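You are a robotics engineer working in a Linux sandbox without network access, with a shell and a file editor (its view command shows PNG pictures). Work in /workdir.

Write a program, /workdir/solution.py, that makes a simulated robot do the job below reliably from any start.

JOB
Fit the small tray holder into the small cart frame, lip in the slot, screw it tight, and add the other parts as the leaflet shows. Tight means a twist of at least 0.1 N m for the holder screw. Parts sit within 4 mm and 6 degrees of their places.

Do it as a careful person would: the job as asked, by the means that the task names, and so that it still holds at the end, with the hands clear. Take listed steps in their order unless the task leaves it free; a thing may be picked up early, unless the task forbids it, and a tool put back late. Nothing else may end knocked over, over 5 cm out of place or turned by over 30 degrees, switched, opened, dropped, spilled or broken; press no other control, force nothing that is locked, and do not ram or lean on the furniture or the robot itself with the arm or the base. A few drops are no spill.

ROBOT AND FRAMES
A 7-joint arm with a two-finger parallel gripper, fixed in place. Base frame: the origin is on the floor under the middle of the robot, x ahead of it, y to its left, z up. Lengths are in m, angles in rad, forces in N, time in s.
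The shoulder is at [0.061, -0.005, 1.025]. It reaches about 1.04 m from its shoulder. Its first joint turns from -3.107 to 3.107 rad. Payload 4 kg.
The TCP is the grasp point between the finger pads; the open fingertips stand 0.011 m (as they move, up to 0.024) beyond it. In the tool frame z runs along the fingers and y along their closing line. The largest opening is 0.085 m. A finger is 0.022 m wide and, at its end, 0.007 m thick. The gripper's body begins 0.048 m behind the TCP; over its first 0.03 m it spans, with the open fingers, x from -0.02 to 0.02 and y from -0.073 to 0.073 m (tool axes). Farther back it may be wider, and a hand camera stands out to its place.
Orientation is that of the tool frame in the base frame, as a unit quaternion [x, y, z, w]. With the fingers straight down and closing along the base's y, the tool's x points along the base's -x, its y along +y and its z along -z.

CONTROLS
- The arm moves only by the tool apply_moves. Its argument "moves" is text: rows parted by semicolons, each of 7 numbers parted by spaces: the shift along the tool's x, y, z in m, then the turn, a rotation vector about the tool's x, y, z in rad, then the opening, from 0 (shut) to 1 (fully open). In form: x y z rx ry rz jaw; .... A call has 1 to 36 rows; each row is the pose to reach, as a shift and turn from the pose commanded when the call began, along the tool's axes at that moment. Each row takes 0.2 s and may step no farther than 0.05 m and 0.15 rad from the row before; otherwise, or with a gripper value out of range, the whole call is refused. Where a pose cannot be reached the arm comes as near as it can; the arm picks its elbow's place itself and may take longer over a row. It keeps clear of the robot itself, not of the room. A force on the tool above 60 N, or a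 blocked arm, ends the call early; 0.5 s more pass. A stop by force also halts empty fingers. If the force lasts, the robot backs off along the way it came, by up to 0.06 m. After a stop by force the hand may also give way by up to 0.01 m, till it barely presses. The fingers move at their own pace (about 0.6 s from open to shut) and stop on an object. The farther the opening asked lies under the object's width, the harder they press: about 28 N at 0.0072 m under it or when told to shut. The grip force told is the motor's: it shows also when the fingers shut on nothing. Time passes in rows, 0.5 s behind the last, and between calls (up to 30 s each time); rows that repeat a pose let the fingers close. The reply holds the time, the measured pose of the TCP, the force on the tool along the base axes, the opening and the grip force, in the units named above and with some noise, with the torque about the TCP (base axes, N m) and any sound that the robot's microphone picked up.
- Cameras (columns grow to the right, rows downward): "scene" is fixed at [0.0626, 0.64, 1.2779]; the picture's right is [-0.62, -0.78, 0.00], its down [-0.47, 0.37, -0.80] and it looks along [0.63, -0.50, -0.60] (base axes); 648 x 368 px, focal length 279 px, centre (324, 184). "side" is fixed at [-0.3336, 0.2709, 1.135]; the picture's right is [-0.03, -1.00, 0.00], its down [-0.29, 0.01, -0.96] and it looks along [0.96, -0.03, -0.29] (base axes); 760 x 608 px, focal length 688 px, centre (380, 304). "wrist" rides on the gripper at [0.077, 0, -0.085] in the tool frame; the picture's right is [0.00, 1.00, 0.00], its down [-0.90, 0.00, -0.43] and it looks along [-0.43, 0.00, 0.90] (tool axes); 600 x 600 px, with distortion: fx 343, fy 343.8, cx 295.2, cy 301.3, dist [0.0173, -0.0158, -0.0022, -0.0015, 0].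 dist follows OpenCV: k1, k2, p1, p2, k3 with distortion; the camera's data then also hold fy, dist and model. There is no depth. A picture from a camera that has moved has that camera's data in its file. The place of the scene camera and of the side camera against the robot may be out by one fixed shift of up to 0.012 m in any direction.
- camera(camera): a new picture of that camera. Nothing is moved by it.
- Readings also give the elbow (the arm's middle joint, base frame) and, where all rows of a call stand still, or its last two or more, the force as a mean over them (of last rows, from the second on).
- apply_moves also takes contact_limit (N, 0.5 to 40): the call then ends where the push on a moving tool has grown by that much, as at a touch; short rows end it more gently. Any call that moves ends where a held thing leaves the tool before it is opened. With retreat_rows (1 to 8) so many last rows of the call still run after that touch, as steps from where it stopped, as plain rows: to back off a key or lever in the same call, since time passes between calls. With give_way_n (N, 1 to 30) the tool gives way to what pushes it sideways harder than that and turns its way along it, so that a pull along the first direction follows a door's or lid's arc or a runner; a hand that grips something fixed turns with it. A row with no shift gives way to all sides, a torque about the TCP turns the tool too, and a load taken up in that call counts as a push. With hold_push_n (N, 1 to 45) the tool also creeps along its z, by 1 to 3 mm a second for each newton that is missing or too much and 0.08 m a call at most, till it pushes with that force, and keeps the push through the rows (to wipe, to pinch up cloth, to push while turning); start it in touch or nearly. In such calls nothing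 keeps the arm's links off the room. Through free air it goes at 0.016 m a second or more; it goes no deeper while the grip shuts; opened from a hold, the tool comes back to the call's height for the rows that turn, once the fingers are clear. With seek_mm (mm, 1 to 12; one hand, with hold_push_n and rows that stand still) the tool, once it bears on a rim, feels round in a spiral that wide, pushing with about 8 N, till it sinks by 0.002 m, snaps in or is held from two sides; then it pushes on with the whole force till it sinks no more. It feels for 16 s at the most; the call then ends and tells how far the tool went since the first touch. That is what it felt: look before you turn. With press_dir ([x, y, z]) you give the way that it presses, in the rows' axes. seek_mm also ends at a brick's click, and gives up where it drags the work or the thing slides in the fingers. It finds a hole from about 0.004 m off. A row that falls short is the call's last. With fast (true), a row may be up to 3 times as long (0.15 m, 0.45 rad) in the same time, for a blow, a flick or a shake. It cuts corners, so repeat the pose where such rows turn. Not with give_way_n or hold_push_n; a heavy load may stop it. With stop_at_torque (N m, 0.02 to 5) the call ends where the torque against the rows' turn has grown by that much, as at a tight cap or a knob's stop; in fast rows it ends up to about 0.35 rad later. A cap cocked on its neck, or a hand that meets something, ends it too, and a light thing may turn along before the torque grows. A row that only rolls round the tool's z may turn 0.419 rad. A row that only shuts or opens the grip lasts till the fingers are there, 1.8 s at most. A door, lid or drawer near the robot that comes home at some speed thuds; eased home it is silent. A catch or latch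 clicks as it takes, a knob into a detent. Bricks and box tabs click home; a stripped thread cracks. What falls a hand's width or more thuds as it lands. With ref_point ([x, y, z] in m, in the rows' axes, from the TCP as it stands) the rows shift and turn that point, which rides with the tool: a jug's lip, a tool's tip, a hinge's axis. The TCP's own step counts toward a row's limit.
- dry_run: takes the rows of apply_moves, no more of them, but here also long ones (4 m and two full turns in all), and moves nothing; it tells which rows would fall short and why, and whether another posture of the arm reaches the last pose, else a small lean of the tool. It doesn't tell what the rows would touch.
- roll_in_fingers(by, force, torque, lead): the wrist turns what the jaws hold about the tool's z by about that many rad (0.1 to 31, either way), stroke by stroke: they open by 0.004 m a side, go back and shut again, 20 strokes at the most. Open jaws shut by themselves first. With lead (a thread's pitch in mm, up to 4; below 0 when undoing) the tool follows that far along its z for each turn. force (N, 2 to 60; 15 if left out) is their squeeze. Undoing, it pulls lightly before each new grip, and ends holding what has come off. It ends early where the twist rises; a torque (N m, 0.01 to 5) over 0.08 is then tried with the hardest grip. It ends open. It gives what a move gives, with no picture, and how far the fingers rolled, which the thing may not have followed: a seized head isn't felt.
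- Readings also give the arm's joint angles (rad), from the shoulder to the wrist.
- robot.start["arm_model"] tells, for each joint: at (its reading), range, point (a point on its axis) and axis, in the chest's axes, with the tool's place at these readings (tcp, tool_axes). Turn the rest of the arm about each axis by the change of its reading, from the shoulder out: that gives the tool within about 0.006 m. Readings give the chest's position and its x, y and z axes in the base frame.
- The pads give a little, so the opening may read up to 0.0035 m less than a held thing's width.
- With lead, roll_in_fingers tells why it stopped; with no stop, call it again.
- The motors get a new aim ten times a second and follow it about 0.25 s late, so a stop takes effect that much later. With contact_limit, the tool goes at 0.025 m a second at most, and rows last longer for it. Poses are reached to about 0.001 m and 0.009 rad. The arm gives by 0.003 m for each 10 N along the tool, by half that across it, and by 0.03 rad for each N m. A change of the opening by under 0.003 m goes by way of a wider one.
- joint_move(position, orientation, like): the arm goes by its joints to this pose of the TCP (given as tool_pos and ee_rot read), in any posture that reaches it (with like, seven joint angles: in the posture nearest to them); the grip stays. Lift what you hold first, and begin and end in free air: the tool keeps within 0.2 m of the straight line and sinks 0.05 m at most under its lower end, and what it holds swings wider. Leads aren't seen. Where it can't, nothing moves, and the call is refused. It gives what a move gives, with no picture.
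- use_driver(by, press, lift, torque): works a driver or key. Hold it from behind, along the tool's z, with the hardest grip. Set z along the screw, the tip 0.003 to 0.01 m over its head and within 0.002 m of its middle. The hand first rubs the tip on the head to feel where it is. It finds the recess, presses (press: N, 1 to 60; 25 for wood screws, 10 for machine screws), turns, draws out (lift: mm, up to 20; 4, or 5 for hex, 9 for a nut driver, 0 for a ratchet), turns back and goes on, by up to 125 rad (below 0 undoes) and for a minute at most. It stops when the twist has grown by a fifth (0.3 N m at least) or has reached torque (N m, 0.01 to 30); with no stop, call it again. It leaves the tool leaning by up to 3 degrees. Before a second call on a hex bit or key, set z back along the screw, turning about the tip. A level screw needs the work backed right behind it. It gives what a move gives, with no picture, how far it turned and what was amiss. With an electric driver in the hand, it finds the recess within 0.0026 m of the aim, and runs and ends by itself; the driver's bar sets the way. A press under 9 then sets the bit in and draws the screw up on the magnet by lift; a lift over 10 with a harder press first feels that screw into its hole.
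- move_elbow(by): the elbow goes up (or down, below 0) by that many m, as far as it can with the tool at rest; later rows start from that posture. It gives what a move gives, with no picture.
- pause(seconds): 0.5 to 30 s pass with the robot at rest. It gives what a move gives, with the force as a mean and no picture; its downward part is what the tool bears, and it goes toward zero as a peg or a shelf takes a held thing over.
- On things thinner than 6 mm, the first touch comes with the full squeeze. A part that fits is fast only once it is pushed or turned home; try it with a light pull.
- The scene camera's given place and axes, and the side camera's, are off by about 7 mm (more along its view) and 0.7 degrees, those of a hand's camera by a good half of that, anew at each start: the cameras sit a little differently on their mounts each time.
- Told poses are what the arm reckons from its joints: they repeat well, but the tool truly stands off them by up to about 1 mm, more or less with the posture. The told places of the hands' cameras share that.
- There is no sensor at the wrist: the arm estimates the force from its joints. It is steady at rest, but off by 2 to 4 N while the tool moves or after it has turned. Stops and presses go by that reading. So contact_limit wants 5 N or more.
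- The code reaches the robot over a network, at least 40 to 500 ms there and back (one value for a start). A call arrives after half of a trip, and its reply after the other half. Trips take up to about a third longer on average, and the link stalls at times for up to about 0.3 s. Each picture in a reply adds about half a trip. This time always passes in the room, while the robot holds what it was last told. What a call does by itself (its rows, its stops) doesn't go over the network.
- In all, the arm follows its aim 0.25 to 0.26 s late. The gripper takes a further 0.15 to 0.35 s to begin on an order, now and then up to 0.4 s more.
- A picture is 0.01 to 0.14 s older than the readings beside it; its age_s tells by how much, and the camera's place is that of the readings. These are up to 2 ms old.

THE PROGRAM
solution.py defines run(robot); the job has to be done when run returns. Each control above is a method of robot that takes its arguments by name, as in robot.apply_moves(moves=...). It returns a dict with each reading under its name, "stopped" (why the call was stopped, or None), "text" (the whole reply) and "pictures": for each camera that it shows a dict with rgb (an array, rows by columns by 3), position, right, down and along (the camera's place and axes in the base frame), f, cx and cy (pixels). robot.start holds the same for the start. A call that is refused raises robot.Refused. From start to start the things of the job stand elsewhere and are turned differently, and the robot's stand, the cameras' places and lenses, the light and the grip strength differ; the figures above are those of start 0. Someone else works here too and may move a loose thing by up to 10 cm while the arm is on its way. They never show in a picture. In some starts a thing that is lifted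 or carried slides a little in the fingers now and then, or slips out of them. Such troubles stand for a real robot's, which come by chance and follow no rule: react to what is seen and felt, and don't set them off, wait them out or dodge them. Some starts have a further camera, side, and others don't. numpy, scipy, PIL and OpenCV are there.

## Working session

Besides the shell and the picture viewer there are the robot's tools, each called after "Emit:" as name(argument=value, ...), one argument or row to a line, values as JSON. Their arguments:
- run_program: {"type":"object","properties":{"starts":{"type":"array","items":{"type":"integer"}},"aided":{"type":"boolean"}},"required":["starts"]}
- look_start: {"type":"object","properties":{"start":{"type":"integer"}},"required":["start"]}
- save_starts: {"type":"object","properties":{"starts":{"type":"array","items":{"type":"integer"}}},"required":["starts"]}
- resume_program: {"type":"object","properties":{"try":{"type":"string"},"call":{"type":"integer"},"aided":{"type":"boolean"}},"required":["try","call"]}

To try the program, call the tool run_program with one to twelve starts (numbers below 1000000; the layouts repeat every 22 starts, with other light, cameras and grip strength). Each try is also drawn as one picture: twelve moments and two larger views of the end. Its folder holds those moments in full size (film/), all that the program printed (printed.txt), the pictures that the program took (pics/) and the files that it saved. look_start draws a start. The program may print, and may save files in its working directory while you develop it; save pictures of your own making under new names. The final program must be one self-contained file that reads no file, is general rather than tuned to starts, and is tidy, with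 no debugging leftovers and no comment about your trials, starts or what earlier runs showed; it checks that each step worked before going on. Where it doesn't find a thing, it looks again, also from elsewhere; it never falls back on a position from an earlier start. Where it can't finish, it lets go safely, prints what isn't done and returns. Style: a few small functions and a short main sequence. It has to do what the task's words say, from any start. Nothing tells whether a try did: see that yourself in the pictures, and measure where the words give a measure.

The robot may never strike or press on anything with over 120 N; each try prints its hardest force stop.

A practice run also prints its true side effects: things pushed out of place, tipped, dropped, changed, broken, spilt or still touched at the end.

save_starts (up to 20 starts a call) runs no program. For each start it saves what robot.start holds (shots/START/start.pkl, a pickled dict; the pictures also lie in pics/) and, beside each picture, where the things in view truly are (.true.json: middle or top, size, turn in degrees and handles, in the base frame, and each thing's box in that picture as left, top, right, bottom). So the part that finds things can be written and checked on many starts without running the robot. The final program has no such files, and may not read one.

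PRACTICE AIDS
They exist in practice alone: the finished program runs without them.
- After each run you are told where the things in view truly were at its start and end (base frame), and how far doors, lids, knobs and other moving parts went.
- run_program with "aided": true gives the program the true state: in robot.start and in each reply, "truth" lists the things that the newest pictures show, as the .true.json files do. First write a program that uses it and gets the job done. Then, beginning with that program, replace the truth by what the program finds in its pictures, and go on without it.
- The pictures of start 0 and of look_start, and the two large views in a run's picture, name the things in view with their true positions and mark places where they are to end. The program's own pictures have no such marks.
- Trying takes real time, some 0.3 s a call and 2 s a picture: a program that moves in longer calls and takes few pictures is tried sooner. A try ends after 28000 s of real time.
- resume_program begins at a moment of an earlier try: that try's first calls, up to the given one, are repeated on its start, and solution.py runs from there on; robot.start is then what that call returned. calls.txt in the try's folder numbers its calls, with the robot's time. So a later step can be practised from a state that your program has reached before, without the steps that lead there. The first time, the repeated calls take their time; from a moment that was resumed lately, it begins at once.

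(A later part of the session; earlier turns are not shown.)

```bash
cd /workdir; cat dev/p3_view.py
```

```text
# ---------------------------------------------------------------- fitting shapes to pictures

class View:
    """One picture. `mount` is how the camera truly sits against its told place."""

    def __init__(self, picture, mount, blockers=()):
        self.told = np.eye(4)
        self.told[:3] = np.column_stack([picture[k] for k in ("right", "down", "along", "position")])
        self.mount, self.blockers = mount, list(blockers)
        self.focal = np.array([picture["f"], picture.get("fy", picture["f"])])
        self.centre = np.array([picture["cx"], picture["cy"]])
        self.dist = np.array(picture.get("dist", np.zeros(5)), float)
        self.rgb = np.asarray(picture["rgb"])
        red, green, blue = cv2.split(np.log(cv2.GaussianBlur(self.rgb.astype(np.float32), (0, 0), 0.7) + 25))
        self.tones = cv2.merge([np.exp((red + green + blue) / 3) / 130, 2 * (red - green), 2 * (green - blue)])

    @property
    def camera(self):
        return self.told @ self.mount

    def project(self, points):
        """Pixels of points; those behind the camera land outside the picture."""
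        local = apply(inv(self.camera), points)
        flat = local[..., :2] / np.maximum(local[..., 2:], 0.02 * norm(local)[..., None])
        x, y = np.moveaxis(np.clip(flat, -1, 1), -1, 0)
        k1, k2, p1, p2, k3 = self.dist
        r = x * x + y * y
        gain = r * (k1 + r * (k2 + r * k3))
        bend = [x * gain + 2 * p1 * x * y + p2 * (r + 2 * x * x), y * gain + p1 * (r + 2 * y * y) + 2 * p2 * x * y]
        return (flat + np.stack(bend, -1)) * self.focal + self.centre

    def uncovered(self, others, level):
        """A mask of the pixels that show neither the fingers nor what the others have above a level."""
        mask = np.ones(self.rgb.shape[:2], np.float32)
        for points in [apply(T, solid) for shape, T in self.blockers + list(others) for solid in shape.solids]:
            if len(points := points[points[:, 2] > level]):
                cv2.fillConvexPoly(mask, cv2.convexHull(self.project(points).round().astype(np.int32)), 0)
        return cv2.erode(mask, np.ones((5, 5)), borderValue=0)

    def sees(self, points, others=()):
        pixels = self.project(points)
        seen = ((pixels > 4) & (pixels < np.array(self.rgb.shape[1::-1]) - 5)).all(-1)
        for shape, T in self.blockers + list(others):
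            seen[seen] = ~shape.hides(apply(inv(T), points[seen]), apply(inv(T), self.camera[:3, 3]))
        return seen

    def outline(self, shape, T, others):
        """Indices of a shape's points that show as an edge in the picture."""
        index = shape.outline(apply(inv(T), self.camera[:3, 3]))
        return index[self.sees(apply(T, shape.points[index]), others)]

    def new_edges(self, others):
        """A mask of the edges that no known thing accounts for, and their doubled directions as complex numbers."""
        across, down = (cv2.Sobel(self.tones, cv2.CV_32F, *order, scale=1000) for order in ((1, 0), (0, 1)))
        edges, new = cv2.Canny(np.int16(across), np.int16(down), 200, 400, L2gradient=True) > 0, self.uncovered([], 0)
        for shape, T in others:
            for pixel in self.project(apply(T, shape.points[self.outline(shape, T, [])])).round().astype(int).tolist():
                cv2.circle(new, pixel, 3, 0, -1)
        return edges * cv2.morphologyEx(new, cv2.MORPH_OPEN, np.ones((7, 7))), ((down - 1j * across) ** 2).sum(2)

    def glints(self, others):
        """How much each pixel looks like a shiny thing on dull metal: warmer, but less so than wood, and full of edges."""
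        warmth = self.tones[..., 1:].sum(2)
        grey, wood = np.percentile(warmth, (12, 70))
        between = cv2.morphologyEx(np.float32(abs((warmth - grey) / (wood - grey) - 0.42) < 0.3), cv2.MORPH_OPEN, np.ones((4, 4)))
        edges = self.new_edges(others)[0]
        return 0.3 * (cv2.dilate(edges, None) + between * cv2.dilate(edges, np.ones((9, 9))))

    def edges(self, shape, T, reach, others=()):
        """Outline points, their normals in the picture, and the place and strength of the edge found for each.

        The outline is first shifted as a whole to where it meets the most edges.
        """
        index = self.outline(shape, T, others)
        points = shape.points[index]
        if not len(index):
            return points, np.zeros((0, 2)), np.zeros((0, 2)), np.zeros(0)
        pixels = self.project(apply(T, points))
        along = unit(self.project(apply(T, points + shape.tangents[index] * 0.1 * MM)) - pixels)
        across = along[:, ::-1] * [1, -1]
        offsets = np.arange(-2 * reach - 3, 2 * reach + 4) / 2
        lines = pixels[:, None] + offsets[:, None] * across[:, None]
        profile = np.mean([sample(self.tones, lines + k * along[:, None]) for k in (-1.5, 0, 1.5)], axis=0)
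        slope = norm(profile[:, 2:] - profile[:, :-2])
        before, here, after, offsets = slope[:, :-2], slope[:, 1:-1], slope[:, 2:], offsets[2:-2]
        peaks = here * ((here >= before) & (here > after))
        each, moves = np.arange(len(index)), np.array(list(product(np.linspace(-reach, reach, 17), repeat=2)))
        expected = np.clip(moves @ across.T, -reach, reach)
        support = np.minimum(here, 0.15)[each, np.rint(2 * (expected - offsets[0])).astype(int)].sum(1)
        expected = expected[(support * np.exp(-0.15 * (norm(moves) / reach) ** 2)).argmax()]
        spread = min(reach, 1 + np.ptp(pixels, axis=0).max() * reach / 200)
        best = each, (np.sqrt(peaks) * np.exp(-0.5 * ((offsets - expected[:, None]) / spread) ** 2)).argmax(1)
        fine = 0.25 * (after - before)[best] / np.maximum((2 * here - before - after)[best], 1e-6)
        shift = offsets[best[1]] + np.clip(fine, -0.25, 0.25)
        return points, across, pixels + shift[:, None] * across, peaks[best]


def sample(image, pixels):
    return cv2.remap(image, pixels.astype(np.float32), None, cv2.INTER_LINEAR, borderMode=cv2.BORDER_REPLICATE)


ON_BENCH = (10, 10, 0, 0, 0, 10)
ANYHOW = (10,) * 6
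RIGID = (0,) * 6
Match = namedtuple("Match", "pose share score")
WOOD_LEVELS = 0, 14  # mm: the bench and the block
METAL_LEVELS = 22, 48.5, 67, 86.4  # mm: the floors of cup, holder and tray, the ears and rails


def fit(shape, T, views, others=(), play=ON_BENCH, about=None, reach=8, mount_play=RIGID):
    """Lay a shape's outline on the edges in the views; returns its pose and the share of outline confirmed.

    `play` is how far the pose may be off (mm along, degrees round the axes of `about`), and `mount_play`
    the same for the camera on its mount, which is corrected in place. Edges are sought within `reach` pixels.
    """
    scale = np.r_[play, mount_play] * np.tile(np.repeat([MM, DEG], 3), 2)
    about = pose(T[:3, 3]) if about is None else about
    total, share = np.zeros(12), 0.0
    for pixels_off in [r for r in (24, 16, 12, 8, 8, 5, 5, 3, 3, 2, 2) if r <= reach]:
        slopes, misses, strengths, slack = [], [], [], []
        for view in views:
            points, across, found, strength = view.edges(shape, T, pixels_off, others)
            points = apply(T, points)
            pixels = view.project(points)
            push = np.stack([((view.project(points + e * 1e-5) - pixels) * across).sum(1) / 1e-5 for e in np.eye(3)], 1)
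            slopes.append(np.hstack([sign * part @ U[:3, :3] for sign, U in ((1, about), (-1, view.camera))
                                     for part in (push, np.cross(points - U[:3, 3], push))]))
            misses.append(((found - pixels) * across).sum(1))
            strengths.append(strength)
            slack.append(np.maximum(1.2, norm(push) * 0.65 * MM) * np.clip(strength / 0.25, 1, 1.6))
        slope, miss, strength = np.vstack(slopes) * scale, np.concatenate(misses), np.concatenate(strengths)
        if len(miss) < 10:
            return T, 0.0
        weight = np.clip(strength / 0.08, 0, 1) ** 2 / (1 + (3 * miss / pixels_off) ** 2)
        step = np.linalg.solve((slope.T * weight) @ slope + np.eye(12), (slope.T * weight) @ miss - total)
        total += step
        step *= scale
        T = about @ pose(step[:3], step[3:6]) @ inv(about) @ T
        views[0].mount[:] = views[0].mount @ pose(step[6:9], step[9:])
        share = np.mean((abs(miss) < np.concatenate(slack)) & (strength > 0.035))
    return T, share


def plan_view(views, images, masks, grid, ground):
    """How much each point of a level grid stands out from the ground in images made from the views, from 0 to 1."""
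    total, weights = np.zeros(grid.shape[:2]), 0.05
    for view, image, mask in zip(views, images, masks):
        pixels, sight = view.project(grid), view.camera[:3, 3] - grid
        weight = ground * sample(mask, pixels) * (sight[..., 2] / norm(sight) ** 2) ** 4
        if weight.any():
            value = sample(image, pixels)
            total += weight * np.clip(value - np.median(value[weight > 0.2 * weight.max()]), -0.1, 1)
            weights = weights + weight
    return np.float32(total / weights)


def stencil(shape, T, cell):
    """A filter that rewards a shape's footprint and penalises a band round it."""
    half = int(shape.radius / cell) + 7
    inside = np.zeros((2 * half + 1,) * 2, np.float32)
    for solid in shape.solids:
        cv2.fillConvexPoly(inside, cv2.convexHull((apply(T, solid)[:, :2] / cell + half).round().astype(np.int32)), 1)
    band = cv2.dilate(inside, cv2.getStructuringElement(cv2.MORPH_ELLIPSE, (9, 9))) - inside
    return inside / inside.sum() - band / band.sum()


def flats(grid, others, overhang):
    """Which points of a level grid lie on a flat top of one of the others, or within so many cells of one."""
    def within(points, margin):
        return np.any([shape.cuts(*[apply(inv(T), points.reshape(-1, 3))] * 2, margin) for shape, T in others], axis=0)

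    tops = within(grid - 1.3 * MM * UP, 1.8 * MM) & ~within(grid + 3 * MM * UP, 0)
    return cv2.dilate(cv2.erode(np.uint8(tops).reshape(grid.shape[:2]), None, iterations=3), None, iterations=3 + overhang)


def candidates(thing, rest, views, area, others):
    """The likeliest spots for a thing lying as in `rest` within a level area (pose, half sizes).

    Each comes with how like its footprint the blot there is, and how strong.
    """
    middle, half_x, half_y = area
    cell, raised = np.clip(thing.shape.radius / 15, MM, 4 * MM), middle[2, 3] > BENCH_Z + MM
    x, y = np.meshgrid(np.arange(-half_x, half_x, cell), np.arange(-half_y, half_y, cell))
    grid = apply(middle, np.dstack([x, y, 0 * x]))
    masks = [view.uncovered(others, raised * (middle[2, 3] + 3 * MM)) for view in views]
    ground = flats(grid, others, 0 if thing.shiny else 15) if raised else 1
    if thing.shiny and middle[2, 3] > BENCH_Z + 20 * MM:
        images = [view.glints(others) for view in views]
    else:
        images = [view.tones @ np.float32(thing.tint) for view in views]
    plan = plan_view(views, images, masks, grid + (0.5 if thing.blurs(rest) else thing.level) * thing.top(rest) * UP, ground)
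    headings = [deg(z=a) for a in range(0, thing.period(rest), 6)]
    stencils = [stencil(thing.shape, T @ rest, cell) for T in headings]
    scores = np.array([cv2.filter2D(plan, -1, s, borderType=cv2.BORDER_CONSTANT) for s in stencils])
    best, heading = scores.max(0), scores.argmax(0)
    for _ in range(5):
        at = np.unravel_index(best.argmax(), best.shape)
        footprint = cv2.GaussianBlur(np.float32(stencils[heading[at]] > 0), (0, 0), 1)
        blot = cv2.getRectSubPix(plan, footprint.shape, np.float32(at[::-1]))
        likeness = cv2.matchTemplate(blot, footprint, cv2.TM_CCOEFF_NORMED).item()
        yield middle @ pose((x[at], y[at], 0)) @ headings[heading[at]], likeness, best[at]
        best[np.hypot(x - x[at], y - y[at]) < 12 * MM] = -1


def nearest_views(views, shape, T, others):
    """The three views that show most of a shape."""
    points = apply(T, shape.points[::len(shape.points) // 40 + 1])
    return sorted(views, key=lambda v: -v.sees(points, others).sum() / norm((v.camera - T)[:3, 3]) ** 2)[:3]


def matches(thing, rests, views, area, others):
    """Poses within a level area that look like a thing."""
    play = ON_BENCH if area[0][2, 3] < BENCH_Z + MM else ANYHOW
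    for rest in rests:
        for spot, likeness, score in candidates(thing, rest, views, area, others):
            if thing.blurs(rest):
                yield Match(spot @ rest, likeness, score)
            elif score > thing.least:
                near = nearest_views(views, thing.shape, spot @ rest, others)
                for turn in range(0, thing.period(rest), 90):
                    yield Match(*fit(thing.shape, spot @ deg(z=turn) @ rest, near, others, play, spot), score)


def edge_distances(edges, direction):
    """For eight directions, how far each pixel is from an edge that runs that way."""
    elsewhere = [(edges == 0) | (abs(np.angle(direction / 1j ** (k / 2))) > 0.7) for k in range(8)]
    return np.array([cv2.distanceTransform(np.uint8(mask), cv2.DIST_L2, 3) for mask in elsewhere])


def scattered(poses, count, shift, turn):
    """So many random poses round each given one, by about so many mm and degrees."""
    poses = np.repeat(poses, count, axis=0)
    poses[:, :3, :3] = Rotation.from_rotvec(np.random.normal(0, turn, (len(poses), 3)) * DEG).as_matrix() @ poses[:, :3, :3]
    poses[:, :3, 3] += np.random.normal(0, shift, (len(poses), 3)) * MM
    return poses


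def propped(shape, frame):
    """The poses in which a pan stands on the bench and leans its bottom against a side of the frame."""
    for tilt, spin in product(range(20, 80, 9), range(0, 360, 90)):
        T = lying(shape, tilt, spin)
        x, _, z = apply(T, shape.points).T / MM
        yield from (frame @ deg(z=side) @ mm(118 - x[z < 84].min(), y) @ T for side in range(0, 360, 90) for y in range(-120, 121, 10))


def tumbles(shape, T, point, views, others):
    """Guesses at how a shape lies near a point after a fall from a pose: swarms of poses climb toward the edges in the views."""
    maps = [edge_distances(*view.new_edges(others)) for view in views]
    index = shape.outline(apply(inv(T), T[:3, 3] + [0.05, 0.03, 0.4]))
    index = index[np.linspace(0, len(index) - 1, 70).astype(int)]
    ends = (shape.points[index] - shape.middle + [[[0]], [[MM]]] * shape.tangents[index]).reshape(-1, 3)

    def support(poses, blur):
        points, total = ends @ poses[:, :3, :3].transpose(0, 2, 1) + poses[:, None, :3, 3], 0
        for view, distances in zip(views, maps):
            a, b = np.split(view.project(points), 2, axis=1)
            column, row = np.clip(a.round().astype(int), 0, np.array(distances.shape[:0:-1]) - 1).T
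            direction = np.rint(np.arctan2(*(b - a).T[::-1]) * 8 / np.pi).astype(int) % 8
            total += np.sqrt(np.exp(-(distances[direction, row, column] / blur) ** 2).mean(0))
        return total * (points[..., 2].min(1) > BENCH_Z - 5 * MM)

    def climb(swarm, blur, rounds):
        worth = np.concatenate([support(part, blur) for part in np.array_split(swarm, 10)])
        for count, step in rounds:
            parents = swarm[np.argsort(-worth)[:count]]
            swarm = scattered(parents, 24, 0.7 * step, 0.6 * step)
            swarm[::24] = parents
            worth = support(swarm, 1.4 * step)
            best = 24 * np.arange(count) + worth.reshape(count, 24).argmax(1)
            swarm, worth = swarm[best], worth[best]
        return list(swarm @ pose(-shape.middle))

    rounds = (500, 14), (400, 12), (300, 10), (200, 8), (150, 6), (100, 4), (60, 3), (25, 2)
    anywhere = scattered([pose((*point[:2], BENCH_Z + 55 * MM), turn_of(T))], 30000, (70, 70, 30), (25, 25, 45))
    leaning = np.array(list(propped(shape, others[0][1]))) @ pose(shape.middle)
    leaning = leaning[norm(leaning[:, :3, 3] - point) < 0.22]
    return climb(anywhere, 25, rounds) + (climb(leaning, 10, [(80, 4), (40, 3), (10, 2)]) if len(leaning) > 80 else [])


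def by_green_ends(point, views):
    """Guesses at how the screwdriver lies near a point, from the two green ends of its handle."""
    cell, corner = 5 * MM, np.r_[point[:2] - 0.3, BENCH_Z]
    grid = corner + cell * np.indices((120, 120, 46)).reshape(3, 120, -1).transpose(1, 2, 0)
    votes = sum(view.sees(grid) * (sample(view.tones, view.project(grid))[..., 1] < -0.2) for view in views)
    labels, count = ndimage.label(votes.reshape(120, 120, 46) > 1)
    spots = corner + cell * np.reshape(ndimage.center_of_mass(labels, labels, range(1, min(count, 8) + 1)), (-1, 3))
    for collar, butt in permutations(spots, 2):
        if 50 < norm(butt - collar) / MM < 110:
            yield pose((collar + butt) / 2, np.pi * unit(unit(butt - collar) + UP)) @ mm(z=-155)


def askew(thing, guesses, views, others):
    """Matches that lean on something at any angle, starting from guessed poses."""
    found = [fit(thing.shape, T, views, others, ANYHOW, reach=24) for T in guesses]
    for T, _ in sorted(found, key=lambda pair: -pair[1] - 0.3 * possible(thing, pair[0], views, others))[:8]:
        for _ in range(4):
            T, share = fit(thing.shape, T, views, others, ANYHOW, reach=24)
            if share > 0.7 and touching((thing.shape, T), others, 5) and not touching((thing.shape, T), others[:1], -4):
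                yield Match(T, share, 0.3)


def in_hole(T, seat):
    """Whether the axis of a small thing runs through the mouth of its seat."""
    return T[2, 2] > 0.7 and norm(apply(inv(T) @ seat, 8 * MM * UP)[:2]) < 3.5 * MM


def possible(thing, T, views, others):
    """Whether a thing may be at a pose: in sight, over the bench, not face down in another, and not cut by the frame.

    A pan on its edge has to stand on the bench, and to be seen from its open side.
    """
    points, middle = apply(T, thing.shape.points), apply(T, thing.shape.middle)
    low = points[points[:, 2].argmin()]
    core = np.array([low + 4 * MM * UP, middle])
    if low[2] < BENCH_Z - 4 * MM or (T[2, 2] < -0.3 and any(shape.cuts(*apply(inv(U), core)[:, None], 0) for shape, U in others)):
        return False
    hub, spokes = apply(inv(others[0][1]), [middle + k * (points - middle) for k in (0, 0.75)])
    if thing.shape in (CUP, FOIL) and FRAME.cuts(hub, spokes, 0).any():
        return False
    if thing.on_edge(T) or (thing.pan and T[2, 2] < 0.8 and abs(hub[0, :2]).max() > 120 * MM):
        views = [view for view in views if low[2] < BENCH_Z + 4 * MM and unit((view.camera - T)[:3, 3]) @ T[:3, 2] > 0.35]
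    part = 0.6 if thing.pan and not upright(T) else 0.3
    return any(len(view.outline(thing.shape, T, others)) > part * len(thing.shape.outline(apply(inv(T), view.camera[:3, 3])))
               for view in views)


def best_match(thing, found, views, others):
    """The best of the matches for a thing, or None if none is good enough."""
    good = [m for m in found if m.share > thing.clear and m.share * m.score > thing.least and possible(thing, m.pose, views, others)]
    return max(good, key=lambda m: m.share ** 2 * m.score, default=None)


def search(thing, point, fell_here, views, others):
    """The best match for a thing round a point: in a seat, on some flat, or askew where it fell."""
    def on_levels(levels, half):
        areas = [(pose((*point[:2], BENCH_Z + level * MM)), half, half) for level in levels]
        return [match for area in areas for match in matches(thing, [*thing.rests, *thing.falls], views, area, others)]

    shape, lean = thing.shape, 4 * thing.small
    seats = [T for T in thing.seats if norm((T[:3, 3] - point)[:2]) < 0.15][-1:]
    found = [Match(*fit(shape, T, views, others, (2, 2, 0, lean, lean, 3), reach=12), 0.6) for T in seats]
    found += on_levels(WOOD_LEVELS + METAL_LEVELS * (not thing.shiny) if thing.small else [0], 0.16 + shape.radius)
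    match = best_match(thing, found, views, others)
    if match and match.share > 0.78:
        return match
    for seat in seats * fell_here:
        guesses = [U @ pose(-shape.middle) for k in (0.3, 1) for U in scattered([seat @ pose(shape.middle)], 20, 5 * k, 20 * k)]
        found += [m for m in askew(thing, guesses, views, others) if not thing.small or in_hole(m.pose, seat)]
    if not thing.small:
        guesses = by_green_ends(point, views) if shape is DRIVER else tumbles(shape, thing.pose, point, views, others)
        found += askew(thing, guesses, views, others)
    elif thing.shiny and fell_here:
        found += on_levels(METAL_LEVELS, 0.05)
    return best_match(thing, found, views, others)
```

```bash
cd /workdir; cat dev/p5_things.py dev/p6_plan.py
```

```text
# ---------------------------------------------------------------- the things and how to hold them

Grip = namedtuple("Grip", "tool width free squeeze cost margin", defaults=[1.5])


def either_way(values):
    return sorted({*values, *(-value for value in values)})


def grips(point, headings, leans, width, free, squeeze=0, depth=0, cost=0):
    """Holds with the fingertips at a point of a thing, or a depth past it. The openings are in mm; `free` lets go."""
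    return [Grip(mm(*point) @ facing(heading) @ deg(y=lean) @ mm(z=depth - fingertip(width)), width, free, squeeze, cost)
            for heading in headings for lean in either_way(leans)]


def variants(shape, holds):
    """The holds, shifted and leaned a little for tight corners, as far as the pads still meet the thing."""
    for grip, shift, lean in product(holds, (0, -6, 6), (0, 5)):
        tip = mm(z=fingertip(grip.width))
        T = grip.tool @ tip @ deg(y=lean) @ mm(shift)
        x, y, z = apply(inv(T), shape.points).T / MM
        if 2 * abs(y[(abs(x) < 8.5) & (z < -2.5)]).max(initial=0) > 0.8 * grip.width:
            yield grip._replace(tool=T @ inv(tip), cost=grip.cost + 2 * abs(shift))


def squared(shape, tool, width):
    """A hold after the thing has turned about its own axis between the closing fingers, down to a width."""
    return deg(z=min(range(-60, 61), key=lambda a: abs(np.ptp(shape.points @ (deg(z=a) @ tool)[:3, 1]) / MM + 0.7 - width)
                     + abs(a) / 20)) @ tool


def sideways(holds, sides):
    """The holds, leaned sideways by so many degrees about a point between the pads. That has a cost."""
    pivots = [mm(z=fingertip(grip.width) - 7) for grip in holds]
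    return [grip._replace(tool=grip.tool @ pivot @ deg(x=side) @ inv(pivot), cost=grip.cost + 3 * abs(side))
            for grip, pivot in zip(holds, pivots) for side in either_way(sides)]


def wall_grips(x, y, z, width, squeeze=0):
    """Holds on the four walls of a pan, to slide it over the bench."""
    return [grip for sign, lean in product((-1, 1), LEANS)
            for point, headings in (((sign * x, 0, z), ACROSS_X), ((0, sign * y, z), ACROSS_Y))
            for grip in grips(point + UP * lean / 6, headings, [lean], width, width + 16, squeeze)]


def low_grips(rest, z, width, free, height=1.3):
    """Holds on a lying thing, so far along its axis, with the fingers' lower corners just over the bench.

    Those that hide its tip from the camera have a cost.
    """
    x, y, _ = apply(rest, (0, 0, z * MM))
    return [Grip(inv(rest) @ pose((x, y, height * MM)) @ facing(heading) @ mm(lean / 45 * 11 - corner) @ deg(y=lean)
                 @ mm(corner, 0, -fingertip(width)), width, free, 0, 0 if heading else 25)
            for heading in ACROSS_Y for corner in (-11, 11) for lean in np.sign(corner) * np.array([0, 15, 32, 42, 52, 60])]


def lying(shape, tilt, spin=0):
    """A tilted shape, with its middle over the origin and its lowest point at that level."""
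    R = deg(y=tilt) @ deg(z=spin)
    points = apply(R, shape.points)
    return pose(-np.r_[(points.min(0) + points.max(0))[:2] / 2, points[:, 2].min()]) @ R


@dataclass(eq=False)
class Thing:
    name: str
    shape: Shape
    symmetry: int = 360              # degrees after which it looks the same
    rests: tuple = (np.eye(4),)      # how it may have been laid on the bench
    falls: tuple = ()                # how else it may lie after a fall
    tint: tuple = (0, -0.6, -1.1)    # how it differs from the bench: brightness, redness, yellowness
    level: float = 0.75              # the share of its height at which that shows best
    least: float = 0.12              # the weakest match that counts
    clear: float = 0.5               # the least share of its outline that has to show
    shiny: bool = False
    grips: tuple = ()
    drags: tuple = ()                # holds that only slide it
    rise: float = 25                 # mm that take it out of its seat
    hover: float = 0                 # mm over its place at which it is let go
    drop: float = 3                  # mm by which it may stop short of that
    wobble: float = 0                # degrees by which it may lean in its seat
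    parking: np.ndarray = None       # its hole in the wooden block
    pose: np.ndarray = None
    home: np.ndarray = None          # where it was first taken from
    seats: tuple = ()                # the seats that it has been taken to
    tried: tuple = ()                # the tool poses at which it has been reached for
    seated: bool = False

    @property
    def small(self):
        return self.parking is not None

    @property
    def pan(self):
        return self.shape in (HOLDER, CUP, FOIL, TRAY)

    @property
    def slides(self):
        return bool(self.drags) and not self.on_edge(self.pose)

    def on_edge(self, T):
        return self.pan and T[2, 2] < 0.62

    def period(self, rest):
        """After how many degrees round the vertical it looks the same, lying so."""
        return self.symmetry if abs(rest[2, 2]) > 0.95 else 360

    def middle(self):
        return apply(self.pose, self.shape.middle)

    def top(self, T):
        return apply(T, self.shape.points)[:, 2].max()

    def bottom(self, T):
        return apply(T, self.shape.points)[:, 2].min()

    def refit(self, views, others):
        """Its pose as the views show it, if it has hardly moved, and the share of its outline that they confirm."""
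        lean = self.wobble * self.seated
        return fit(self.shape, self.pose, views, others, (4, 4, 0, lean, lean, 5), pose(self.middle()), 24 if lean else 12)

    def in_hand(self, was, pads, view, others):
        """Its pose between the pads, where it may have slid or swivelled, and the share of its outline that the view confirms."""
        head_on = abs(unit((view.camera - was)[:3, 3]) @ was[:3, 2]) > 0.93
        if self.blurs(was) or (self.shiny and head_on):
            return was, 1.0
        loose = (0.3, 0.5, 0.5, 5, 3, 3) if self.small else (self.shape.radius * 20, 0.5, 3, 1, 6, 3)
        T, share = fit(self.shape, was, [view], others, HELD_FIRMLY if self.small else loose, pads)
        T = T if share > 0.6 else was
        found = [Match(T, share, 1.15 * share * len(view.outline(self.shape, T, others)))]
        for slip in SLIPS + LONG_SLIPS * (self.shape is DRIVER):
            T, part = fit(self.shape, pads @ slip @ inv(pads) @ was, [view], others, loose, pads, 16)
            if part > max(0.65, share + 0.12) and abs((inv(pads) @ T @ inv(was) @ pads)[1, 3]) < 4 * MM:
                found.append(Match(T, part, part * len(view.outline(self.shape, T, others))))
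        return max(found, key=lambda match: match.score)[:2]

    def spun(self, T):
        """Of the poses that look like a given one, that which keeps its last heading, or lies the way its holds are drawn."""
        def likeness(U):
            if abs(U[2, 2]) > 0.95 and self.pose is not None:
                return U[:3, 0] @ self.pose[:3, 0]
            return max(R[2, :3] @ U[2, :3] for R in [*self.rests, *self.falls])

        return max(turns(T, self.symmetry), key=likeness)

    def blurs(self, T):
        """Whether, at a pose, it mirrors its ground so that its outline does not show."""
        return self.shiny and abs(T[2, 2]) < 0.5

    def near(self, goal, shift, turn):
        """Whether it is within so many mm and degrees of a pose, or of one that looks the same."""
        middle = pose(self.shape.middle)
        return any(close(self.pose @ middle, goal @ deg(z=a) @ middle, shift, turn) for a in range(0, 360, self.symmetry))

    def sits(self, goal):
        return self.near(goal, 3.5 + self.wobble, 5 + self.wobble) if self.seated else self.near(goal, 8, 30)

    def laid(self, tilted=None):
        """The pose on the bench that is most like its present one, or a tilted one that faces the same way."""
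        rest = max([*self.rests, *self.falls], key=lambda R: R[2, :3] @ self.pose[2, :3])
        T = self.pose @ inv(rest)
        return pose((*T[:2, 3], BENCH_Z), np.arctan2(T[1, 0] - T[0, 1], T[0, 0] + T[1, 1]) * UP) @ (rest if tilted is None else tilted)

    def rough_grips(self, axes, headings, leans, sides, shifts, margin):
        """Holds on a small thing as it lies, good enough to take it into the open. The hand may lean sideways too."""
        points, holds = apply(self.pose, self.shape.points), []
        middle, ground = pose(points.mean(0), turn_of(axes)), points[:, 2].min()
        ground += (0.6 + margin * (ground > BENCH_Z + 10 * MM)) * MM
        for heading, lean, side, shift in product(headings, *map(either_way, (leans, sides, shifts))):
            corner = 11 * np.sign(lean)
            T = middle @ facing(heading) @ mm(shift + lean / 45 * 11 - corner, 0, 5) @ deg(y=lean) @ deg(x=side) @ mm(corner)
            span = apply(inv(T), points)[:, 1] / MM
            width = np.ptp(span)
            T = T @ mm(0, span.min() + width / 2, -fingertip(width))
            T = pose(max(0, ground - lowest(hand(np.eye(4), width + 9), T)) * UP) @ T
            x, _, z = apply(inv(T), points).T / MM
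            covered = np.mean((abs(x) < (13 if margin < 0 else 11)) & (z < fingertip(width) - 1))
            if covered > 0.15:
                holds.append(Grip(inv(self.pose) @ T, width, width + 9, 0, 2 * width + abs(side) + 200 * (1 - covered), margin))
        return holds


ACROSS_Y, ACROSS_X, ROUND, LEANS = (0, 180), (90, 270), range(0, 360, 15), (0, 10, 20, 30, 40)
ACROSS_CORNERS = (20, 25), (40, 100), (55, 45), (70, 20)  # angle and cost: near its diagonal, the clip slides along the pads
FROM_ALL_SIDES = ROUND, (0, 22, 45), (0, 22, 45), [0], 1.5
ALONG_A_WALL = ACROSS_X + ACROSS_Y, (0, 3, 6, 12), (0, 15, 30), (6, 9, 11, 13, 14.5), -0.3
HELD_FIRMLY = 0.12, 0.5, 0.2, 5, 0.7, 3
SLIPS = [mm(z=5), deg(x=12), deg(x=-12), *map(mm, either_way((0, 4.5, 10))), *(deg(y=a) for a in either_way((7, 14, 22)))]
LONG_SLIPS = [mm(z=15) @ deg(y=a) for a in either_way((0, 7, 14))]
SCREW_HOLES = mm(-58, -99, 75), mm(58, -99, 75)
CLIP_HOLE = mm(106, 0, 76.8)
DRIVER_STAND = mm(106, 0, 0)
PITCH, THREAD = 1.0, 5.7  # mm: how far a screw goes in with each turn, and in all
FROM_ABOVE = grips((0, 0, 15), ROUND, [0], 10.6, 22)
PRESSING = grips((0, 0, 23), ACROSS_Y, (0, 10), 27.4, 39)
FROM_BEHIND = grips((0, 0, 156), ACROSS_Y, [0], 33, 52)


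def catalogue():
    """All things, in the order in which they are sought."""
    screw, driver = lying(SCREW, 80.5), mm(z=-1.3) @ lying(DRIVER, 86.7)
    clip, clip_on_edge = lying(CLIP, 90), lying(CLIP, 90, 90)
    return [
        Thing("frame", FRAME, 90, tint=(-1, -0.5, -0.5), least=0),
        Thing("block", BLOCK),
        Thing("leaflet", LEAFLET, 1, [deg(z=a) for a in (-8, -4, 0, 4, 8)], level=0, least=0, clear=0.25),
        Thing("tray holder", HOLDER, hover=1.5, drop=5, grips=grips((0, 91.2, 33.5), ACROSS_Y, (0, 8, 16, 28), 26, 38),
              drags=[grip for x in (-84, 84) for grip in grips((x, -40, 48), ACROSS_X, LEANS, 1.5, 18)]),
        Thing("drip tray", TRAY, drags=wall_grips(80.5, 75.5, 23.5, 1.5),
              grips=[grip for a in LEANS[:3] for grip in grips((0, -68, 32.5 + a / 6), ACROSS_Y, [a], 12, 28)]),
        Thing("grease cup", CUP, 180, drags=sideways(wall_grips(50.5, 40.5, 22, 9), (0, 20)),
              grips=grips((0, 0, 7), ACROSS_Y, LEANS[:3], 48, 38, 56) + grips((0, 0, 7), ACROSS_X, LEANS[:3], 67, 57, 75)),
        Thing("foil insert", FOIL, 180, hover=3, drags=sideways(wall_grips(45.6, 35.6, 25, 6, 9), (0, 20)),
              grips=[grip for x, a in (*product((0, -20, 20), LEANS[:4]), *product((-30, 30), (45, 58)))
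                     for grip in grips((x, 0, min(27 + a / 6, 33)), ACROSS_Y, [a], 77, 85, 75.85, cost=4 * abs(x))]),
        Thing("screwdriver", DRIVER, 1, [driver], tint=(-0.5, -1, -0.2), rise=98, wobble=3,
              grips=low_grips(driver, 152, 33, 50, 3),
              drags=sideways([grip for z in (55, 85) for grip in low_grips(driver, z, 5, 14, z / 15)], (0, 18, 36))),
        Thing("strainer", STRAINER, 1, falls=(lying(STRAINER, 126.7), lying(STRAINER, 180)), tint=(0, 0, 1), level=0.35,
              parking=mm(68, 0, 7),
              grips=grips((0, 0, 17.5), ROUND, LEANS, 14, 27) + grips((0, 0, 8), ACROSS_Y, range(70, 181, 10), 40, 52, depth=4)),
        Thing("hose clip", CLIP, 180, (np.eye(4), clip), (clip_on_edge, lying(CLIP, 180)), (0, 0.7, -0.3), parking=mm(18, 0, 4.8),
              grips=grips((0, 0, 23), ACROSS_X, LEANS, 17.4, 29) + grips((0, 0, 23), ACROSS_Y, (*LEANS, 150, 180), 27.4, 39)
              + [grip for a, cost in ACROSS_CORNERS for grip in grips((0, 0, 24), (a, -a, 180 + a, 180 - a), LEANS, 31, 40, cost=cost)]
              + low_grips(clip, 24, 27.4, 39) + low_grips(clip_on_edge, 24, 17.4, 29, 5)),
        *(Thing(name, SCREW, 1, falls=(screw, lying(SCREW, 180)), level=0.85, least=0.14, clear=0.72, shiny=True,
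                drop=2, parking=mm(x, 0, 4),
                grips=[grip for a in LEANS for grip in grips((0, 0, max(14.5, 12 + a / 7)), ROUND, [a], 10.6, 22)]
                + low_grips(screw, 19.5, 10.6, 22, 0.5) + grips((0, 0, 13), ACROSS_Y, (150, 180), 5.7, 18))
          for name, x in (("first screw", -28), ("second screw", -72)))]


# ---------------------------------------------------------------- planning

CRUISE_Z = BENCH_Z + 122 * MM
STAND_OFF = mm(z=-45)
Way = namedtuple("Way", "cost slant")
Move = namedtuple("Move", "cost grip goal slant_out slant_in slide")
NO_WAY = Way(np.inf, UP)
SLANTS = [UP + k * deg(z=a)[:3, 0] for k, step in ((0.25, 90), (0.55, 45)) for a in range(0, 360, step)]


def collides(bodies, path, obstacles, margin):
    """Whether bodies that ride with the tool come within a margin (mm) of an obstacle along a path."""
    for (A, B), (shape, T), (other, U) in product(zip(path, path[1:]), bodies, obstacles):
        A, B = inv(U) @ A @ T, inv(U) @ B @ T
        a, b = apply(A, shape.middle), apply(B, shape.middle)
        if norm((a + b) / 2 - other.middle) < shape.radius + other.radius + norm(b - a) / 2 + margin * MM and (
                other.cuts(apply(A, shape.points), apply(B, shape.points), margin * MM).any()
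                or shape.cuts(apply(inv(A), other.points), apply(inv(B), other.points), margin * MM).any()):
            return True
    return False


def touching(body, obstacles, margin):
    return collides([body], [np.eye(4)] * 2, obstacles, margin)


def lowest(bodies, T):
    return min(apply(T @ U, shape.points)[:, 2].min() for shape, U in bodies)


def cruise(T, bodies, slant=UP, over=0):
    """The pose, along a slant from the given one, at which the bodies pass over the frame and over a height.

    It leans a little toward the robot if that brings it within reach.
    """
    T = pose(max(0, max(CRUISE_Z, over + 20 * MM) - lowest(bodies, T)) * slant) @ T
    inward = unit(np.cross(T[:3, 3] - SHOULDER, UP)) @ T[:3, :3]
    return max((T @ deg(*inward * lean) for lean in (0, 2, 4)), key=lambda U: (reachable(U), reachable(U, barely=True)))


def high_place(T, lean=0.0):
    """A pose like the given one, but high over the bench, at an easy distance from the shoulder, and with a share of its lean."""
    azimuth, _, _, roll = polar(T)[:4]
    T = from_polar(azimuth, 0.46, BENCH_Z + 0.33, np.clip(roll, -2.6, 2.6), *lean * polar(T)[4:])
    return pose(T[:3, 2] * (0.2, 0.2, 0)) @ T


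def strain(T):
    """How awkward a tool pose is, counted in degrees of lean."""
    if T[2, 2] > -0.45 or not reachable(T, barely=True):
        return np.inf
    return norm(polar(T)[4:]) / DEG + 1.5 * polar(T)[3] ** 2 + 150 * (not reachable(T))


def access(thing, T, grip, others, seated, lifted=True):
    """The best way for the hand to come to a thing at a pose, and to leave with it.

    Things are set down, and taken out of seats, plumb; else the whole way may slant. No hold is tried a fourth time.
    """
    tool, empty = T @ grip.tool, hand(np.eye(4), max(grip.free, grip.width))
    if strain(tool) == np.inf or lowest(hand(np.eye(4), grip.width), tool) < BENCH_Z + 0.3 * MM:
        return NO_WAY
    if T is thing.pose and sum(close(tool, U, 5, 4) for U in thing.tried) > 2:
        return NO_WAY
    load, back, raised = [(thing.shape, inv(grip.tool))], tool @ STAND_OFF, mm(z=thing.rise) @ tool
    plumb, tumbled = lifted and (seated or T is not thing.pose), thing.pan and T[2, 2] < 0.99
    scrape = -0.9 * thing.on_edge(T) if tumbled else min(2, thing.shape.radius / MM / 20 - 1)
    if plumb and not seated and collides(load, [mm(z=4) @ tool, raised], others, scrape - 1):
        return NO_WAY
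    costs = {grip.margin: 40, 4: 15, 9: 0}
    for margin in list(costs):
        if collides(empty, [back, mm(z=margin + thing.drop * seated) @ tool, raised][:2 + plumb], others, margin):
            costs = {m: cost for m, cost in costs.items() if m < margin}
            break
    slants = [UP + T[:3, 2] * (k, k, 0) for k in (0.5, 0.25, 0.1) if thing.on_edge(T)]
    slants += [UP, tool[:3, 2] / tool[2, 2], *SLANTS[:None if tumbled else 4]]
    for margin, slant in product(reversed(costs), slants):
        start = raised if plumb else pose(12 * MM * slant) @ tool
        legs = [[back, cruise(back, empty, slant, thing.top(T))], [start, cruise(start, empty + load, slant)]][:1 + lifted]
        if (all(reachable(U, barely=not reachable(tool)) for leg in legs for U in leg)
                and not any(collides(empty, leg, others, margin) for leg in legs)
                and not (lifted and collides(load, legs[1], others, scrape - 2 * seated))):
            return Way(strain(tool) + costs[margin] + grip.cost, slant)
    return NO_WAY


def carry(holds, start, goals, way):
    """The best move that lifts a thing, by one of the holds, from a pose to one of the goals."""
    first, best = [(strain(start @ grip.tool) + 2 * grip.cost, grip) for grip in holds], None
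    pairs = [(cost + strain(goal @ grip.tool), grip, goal) for cost, grip in first
             if cost < np.inf and (len(goals) < 20 or way(start, grip) is not NO_WAY) for goal in goals]
    for least, grip, goal in sorted(pairs, key=lambda pair: pair[0]):
        bound = best.cost if best else np.inf
        if least < bound and way(start, grip).cost < bound and way(start, grip).cost + way(goal, grip).cost < bound:
            out, end = way(start, grip), way(goal, grip)
            best = Move(out.cost + end.cost, grip, goal, out.slant, end.slant, False)
    return best


def track(start, goal):
    """Poses along the straight line between two poses."""
    return [pose(k * (goal - start)[:3, 3]) @ start @ pose(turn=k * turn_of(inv(start) @ goal)) for k in np.linspace(0, 1, 17)]


def slide(thing, goal, others):
    """The best move that slides a thing over the bench to a goal."""
    path = [mm(z=5) @ T for T in track(thing.pose, goal)[::2]]
    if not thing.slides or collides([(thing.shape, np.eye(4))], path[1:], others, 2):
        return None
    for grip in sorted([*thing.grips, *thing.drags], key=lambda g: g.cost + strain(thing.pose @ g.tool) + strain(goal @ g.tool)):
        tools = [T @ grip.tool for T in path]
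        if all(map(reachable, tools)) and not collides(hand(np.eye(4), grip.width), tools, others, 3):
            out, end = (access(thing, T, grip, others, False, lifted=False) for T in (thing.pose, goal))
            if out.cost + end.cost < np.inf:
                return Move(out.cost + end.cost, grip, goal, out.slant, end.slant, True)


def free_spots(shape, T, others, room=10):
    """Poses on the bench round a given one where a shape has room, the nearest first."""
    middle, steps = apply(T, shape.middle), [k * (37 + 2 * abs(k)) for k in range(-8, 9)]
    for x, y, turn in sorted(product(steps, steps, (0, 30, -30, 60, -60, 90, -90)), key=lambda s: norm(np.array(s))):
        U = mm(x, y) @ pose(middle) @ deg(z=turn) @ pose(-middle) @ T
        if not collides([(shape, np.eye(4))], [U, mm(z=130) @ U], others, room):
            yield U


def plan(thing, holds, goals, others, seated):
    """The moves that take a thing to one of the goals by one of the holds: directly, or with a change of grip on the bench."""
    known = {}

    def way(T, grip):
        key = (*np.rint((T @ grip.tool).ravel() * 1e4), grip.free)
        if key not in known:
            known[key] = access(thing, T, grip, others, thing.seated if T is thing.pose else seated and any(T is U for U in goals))
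        return known[key]

    def by_way_of_bench(first_holds):
        first_holds = [grip for grip in first_holds if way(thing.pose, grip).cost < np.inf]
        for spot in islice(free_spots(thing.shape, near, others), 150 if first_holds or thing.slides else 0):
            last = carry(holds, spot, goals, way)
            first = last and (carry(first_holds, thing.pose, [spot], way) or slide(thing, spot, others))
            if first:
                return [first, last]
        return []

    near = goals[0] if thing.seated else thing.laid()
    steady = not (thing.seated and seated) and (not thing.small or not upright(near))
    for choice in (list, lambda some: list(variants(thing.shape, some))):
        direct = carry(choice(holds), thing.pose, goals, way)
        if moves := [direct] if direct else steady and by_way_of_bench(choice(thing.grips)):
            return moves
    return []


def turns(T, symmetry):
    """A pose, turned by multiples of so many degrees."""
    return [T @ deg(z=a) for a in range(0, 360, max(symmetry, 30))]
```

```bash
cd /workdir; cat dev/ud.py; python dev/ud.py '069_*' | cut -c1-220 | head -60; python dev/ud.py '061_*' | cut -c1-220 | head -50
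```

```text
import glob,re,sys
for r in sorted(glob.glob('/workdir/runs/'+sys.argv[1])):
    try: L=open(r+'/log.txt').read().splitlines()
    except: continue
    o=[];f=''
    for i,l in enumerate(L):
        if l.startswith('   w '): f=l.split()[-1]
        if 'use_driver' in l and '[' in l:
            p=[float(x) for x in re.search(r'\[(.*?)\]',l)[1].split()]; s=re.search(r"'stopped': '(.*?)'",l); t=re.search(r"'turned': ([-\d.]+)",l)
            if not o: o.append('f'+f)
            o.append('(%d,%d) %s %.1f'%(p[0]-58*(1 if p[0]>0 else -1),p[1]+99,(s[1][-14:] if s else None),float(t[1])))
    if o: print(r.split('/')[-1],' | '.join(o))
069_start133 f40.4 | (-2,-8) d off the head 0.6 | (-16,-2) eft its recess 4.6 | (-5,-6) d off the head 1.7 | (-4,-12) d off the head 0.0 | (-2,-1) wist has grown 0.8 | (0,0) wist has grown 0.3
069_start134 f42.0 | (0,0) wist has grown 0.3 | (0,0) wist has grown 0.3
069_start135 f34.6 | (-3,0) wist has grown 0.3 | (-2,-2) wist has grown 0.3
069_start136 f27.8 | (0,0) wist has grown 0.3 | (0,0) wist has grown 0.3
069_start137 f31.8 | (-5,1) wist has grown 1.5 | (-5,-3) wist has grown 0.6
069_start138 f32.8 | (-2,-2) wist has grown 0.3 | (-2,-2) wist has grown 0.6
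069_start139 f29.8 | (-1,0) wist has grown 0.4 | (-1,0) wist has grown 0.3
069_start140 f32.6 | (-3,-1) wist has grown 0.3 | (-3,-1) wist has grown 0.3
069_start141 f31.8 | (0,2) wist has grown 0.3 | (0,0) wist has grown 0.3
069_start142 f42.9 | (-7,7) ound no recess 5.3 | (3,1) wist has grown 0.3 | (0,1) wist has grown 0.8
069_start143 f43.0 | (1,-2) wist has grown 0.3 | (0,-1) wist has grown 0.3
061_start125 f20.8 | (0,-1) wist has grown 0.3 | (-1,0) wist has grown 0.4
061_start126 f38.0 | (-1,-5) wist has grown 0.3 | (-3,0) wist has grown 1.7
061_start127 f31.0 | (0,0) wist has grown 0.4 | (0,1) wist has grown 0.3
061_start128 f24.7 | (0,-1) wist has grown 0.3 | (-1,-2) wist has grown 0.6
061_start129 f22.2 | (-2,-5) wist has grown 0.7 | (0,0) wist has grown 0.3
061_start130 f35.6 | (-1,-1) wist has grown 0.6 | (1,0) wist has grown 0.3
061_start131 f31.8 | (-1,-1) wist has grown 0.6 | (0,-1) wist has grown 0.3
061_start132 f22.4 | (-1,-4) wist has grown 0.3 | (1,0) wist has grown 0.3
061_start16 f37.0 | (-1,-4) wist has grown 0.3 | (-1,-2) wist has grown 0.6
061_start38 f33.8 | (0,-4) wist has grown 0.3 | (-3,-3) wist has grown 0.3
```

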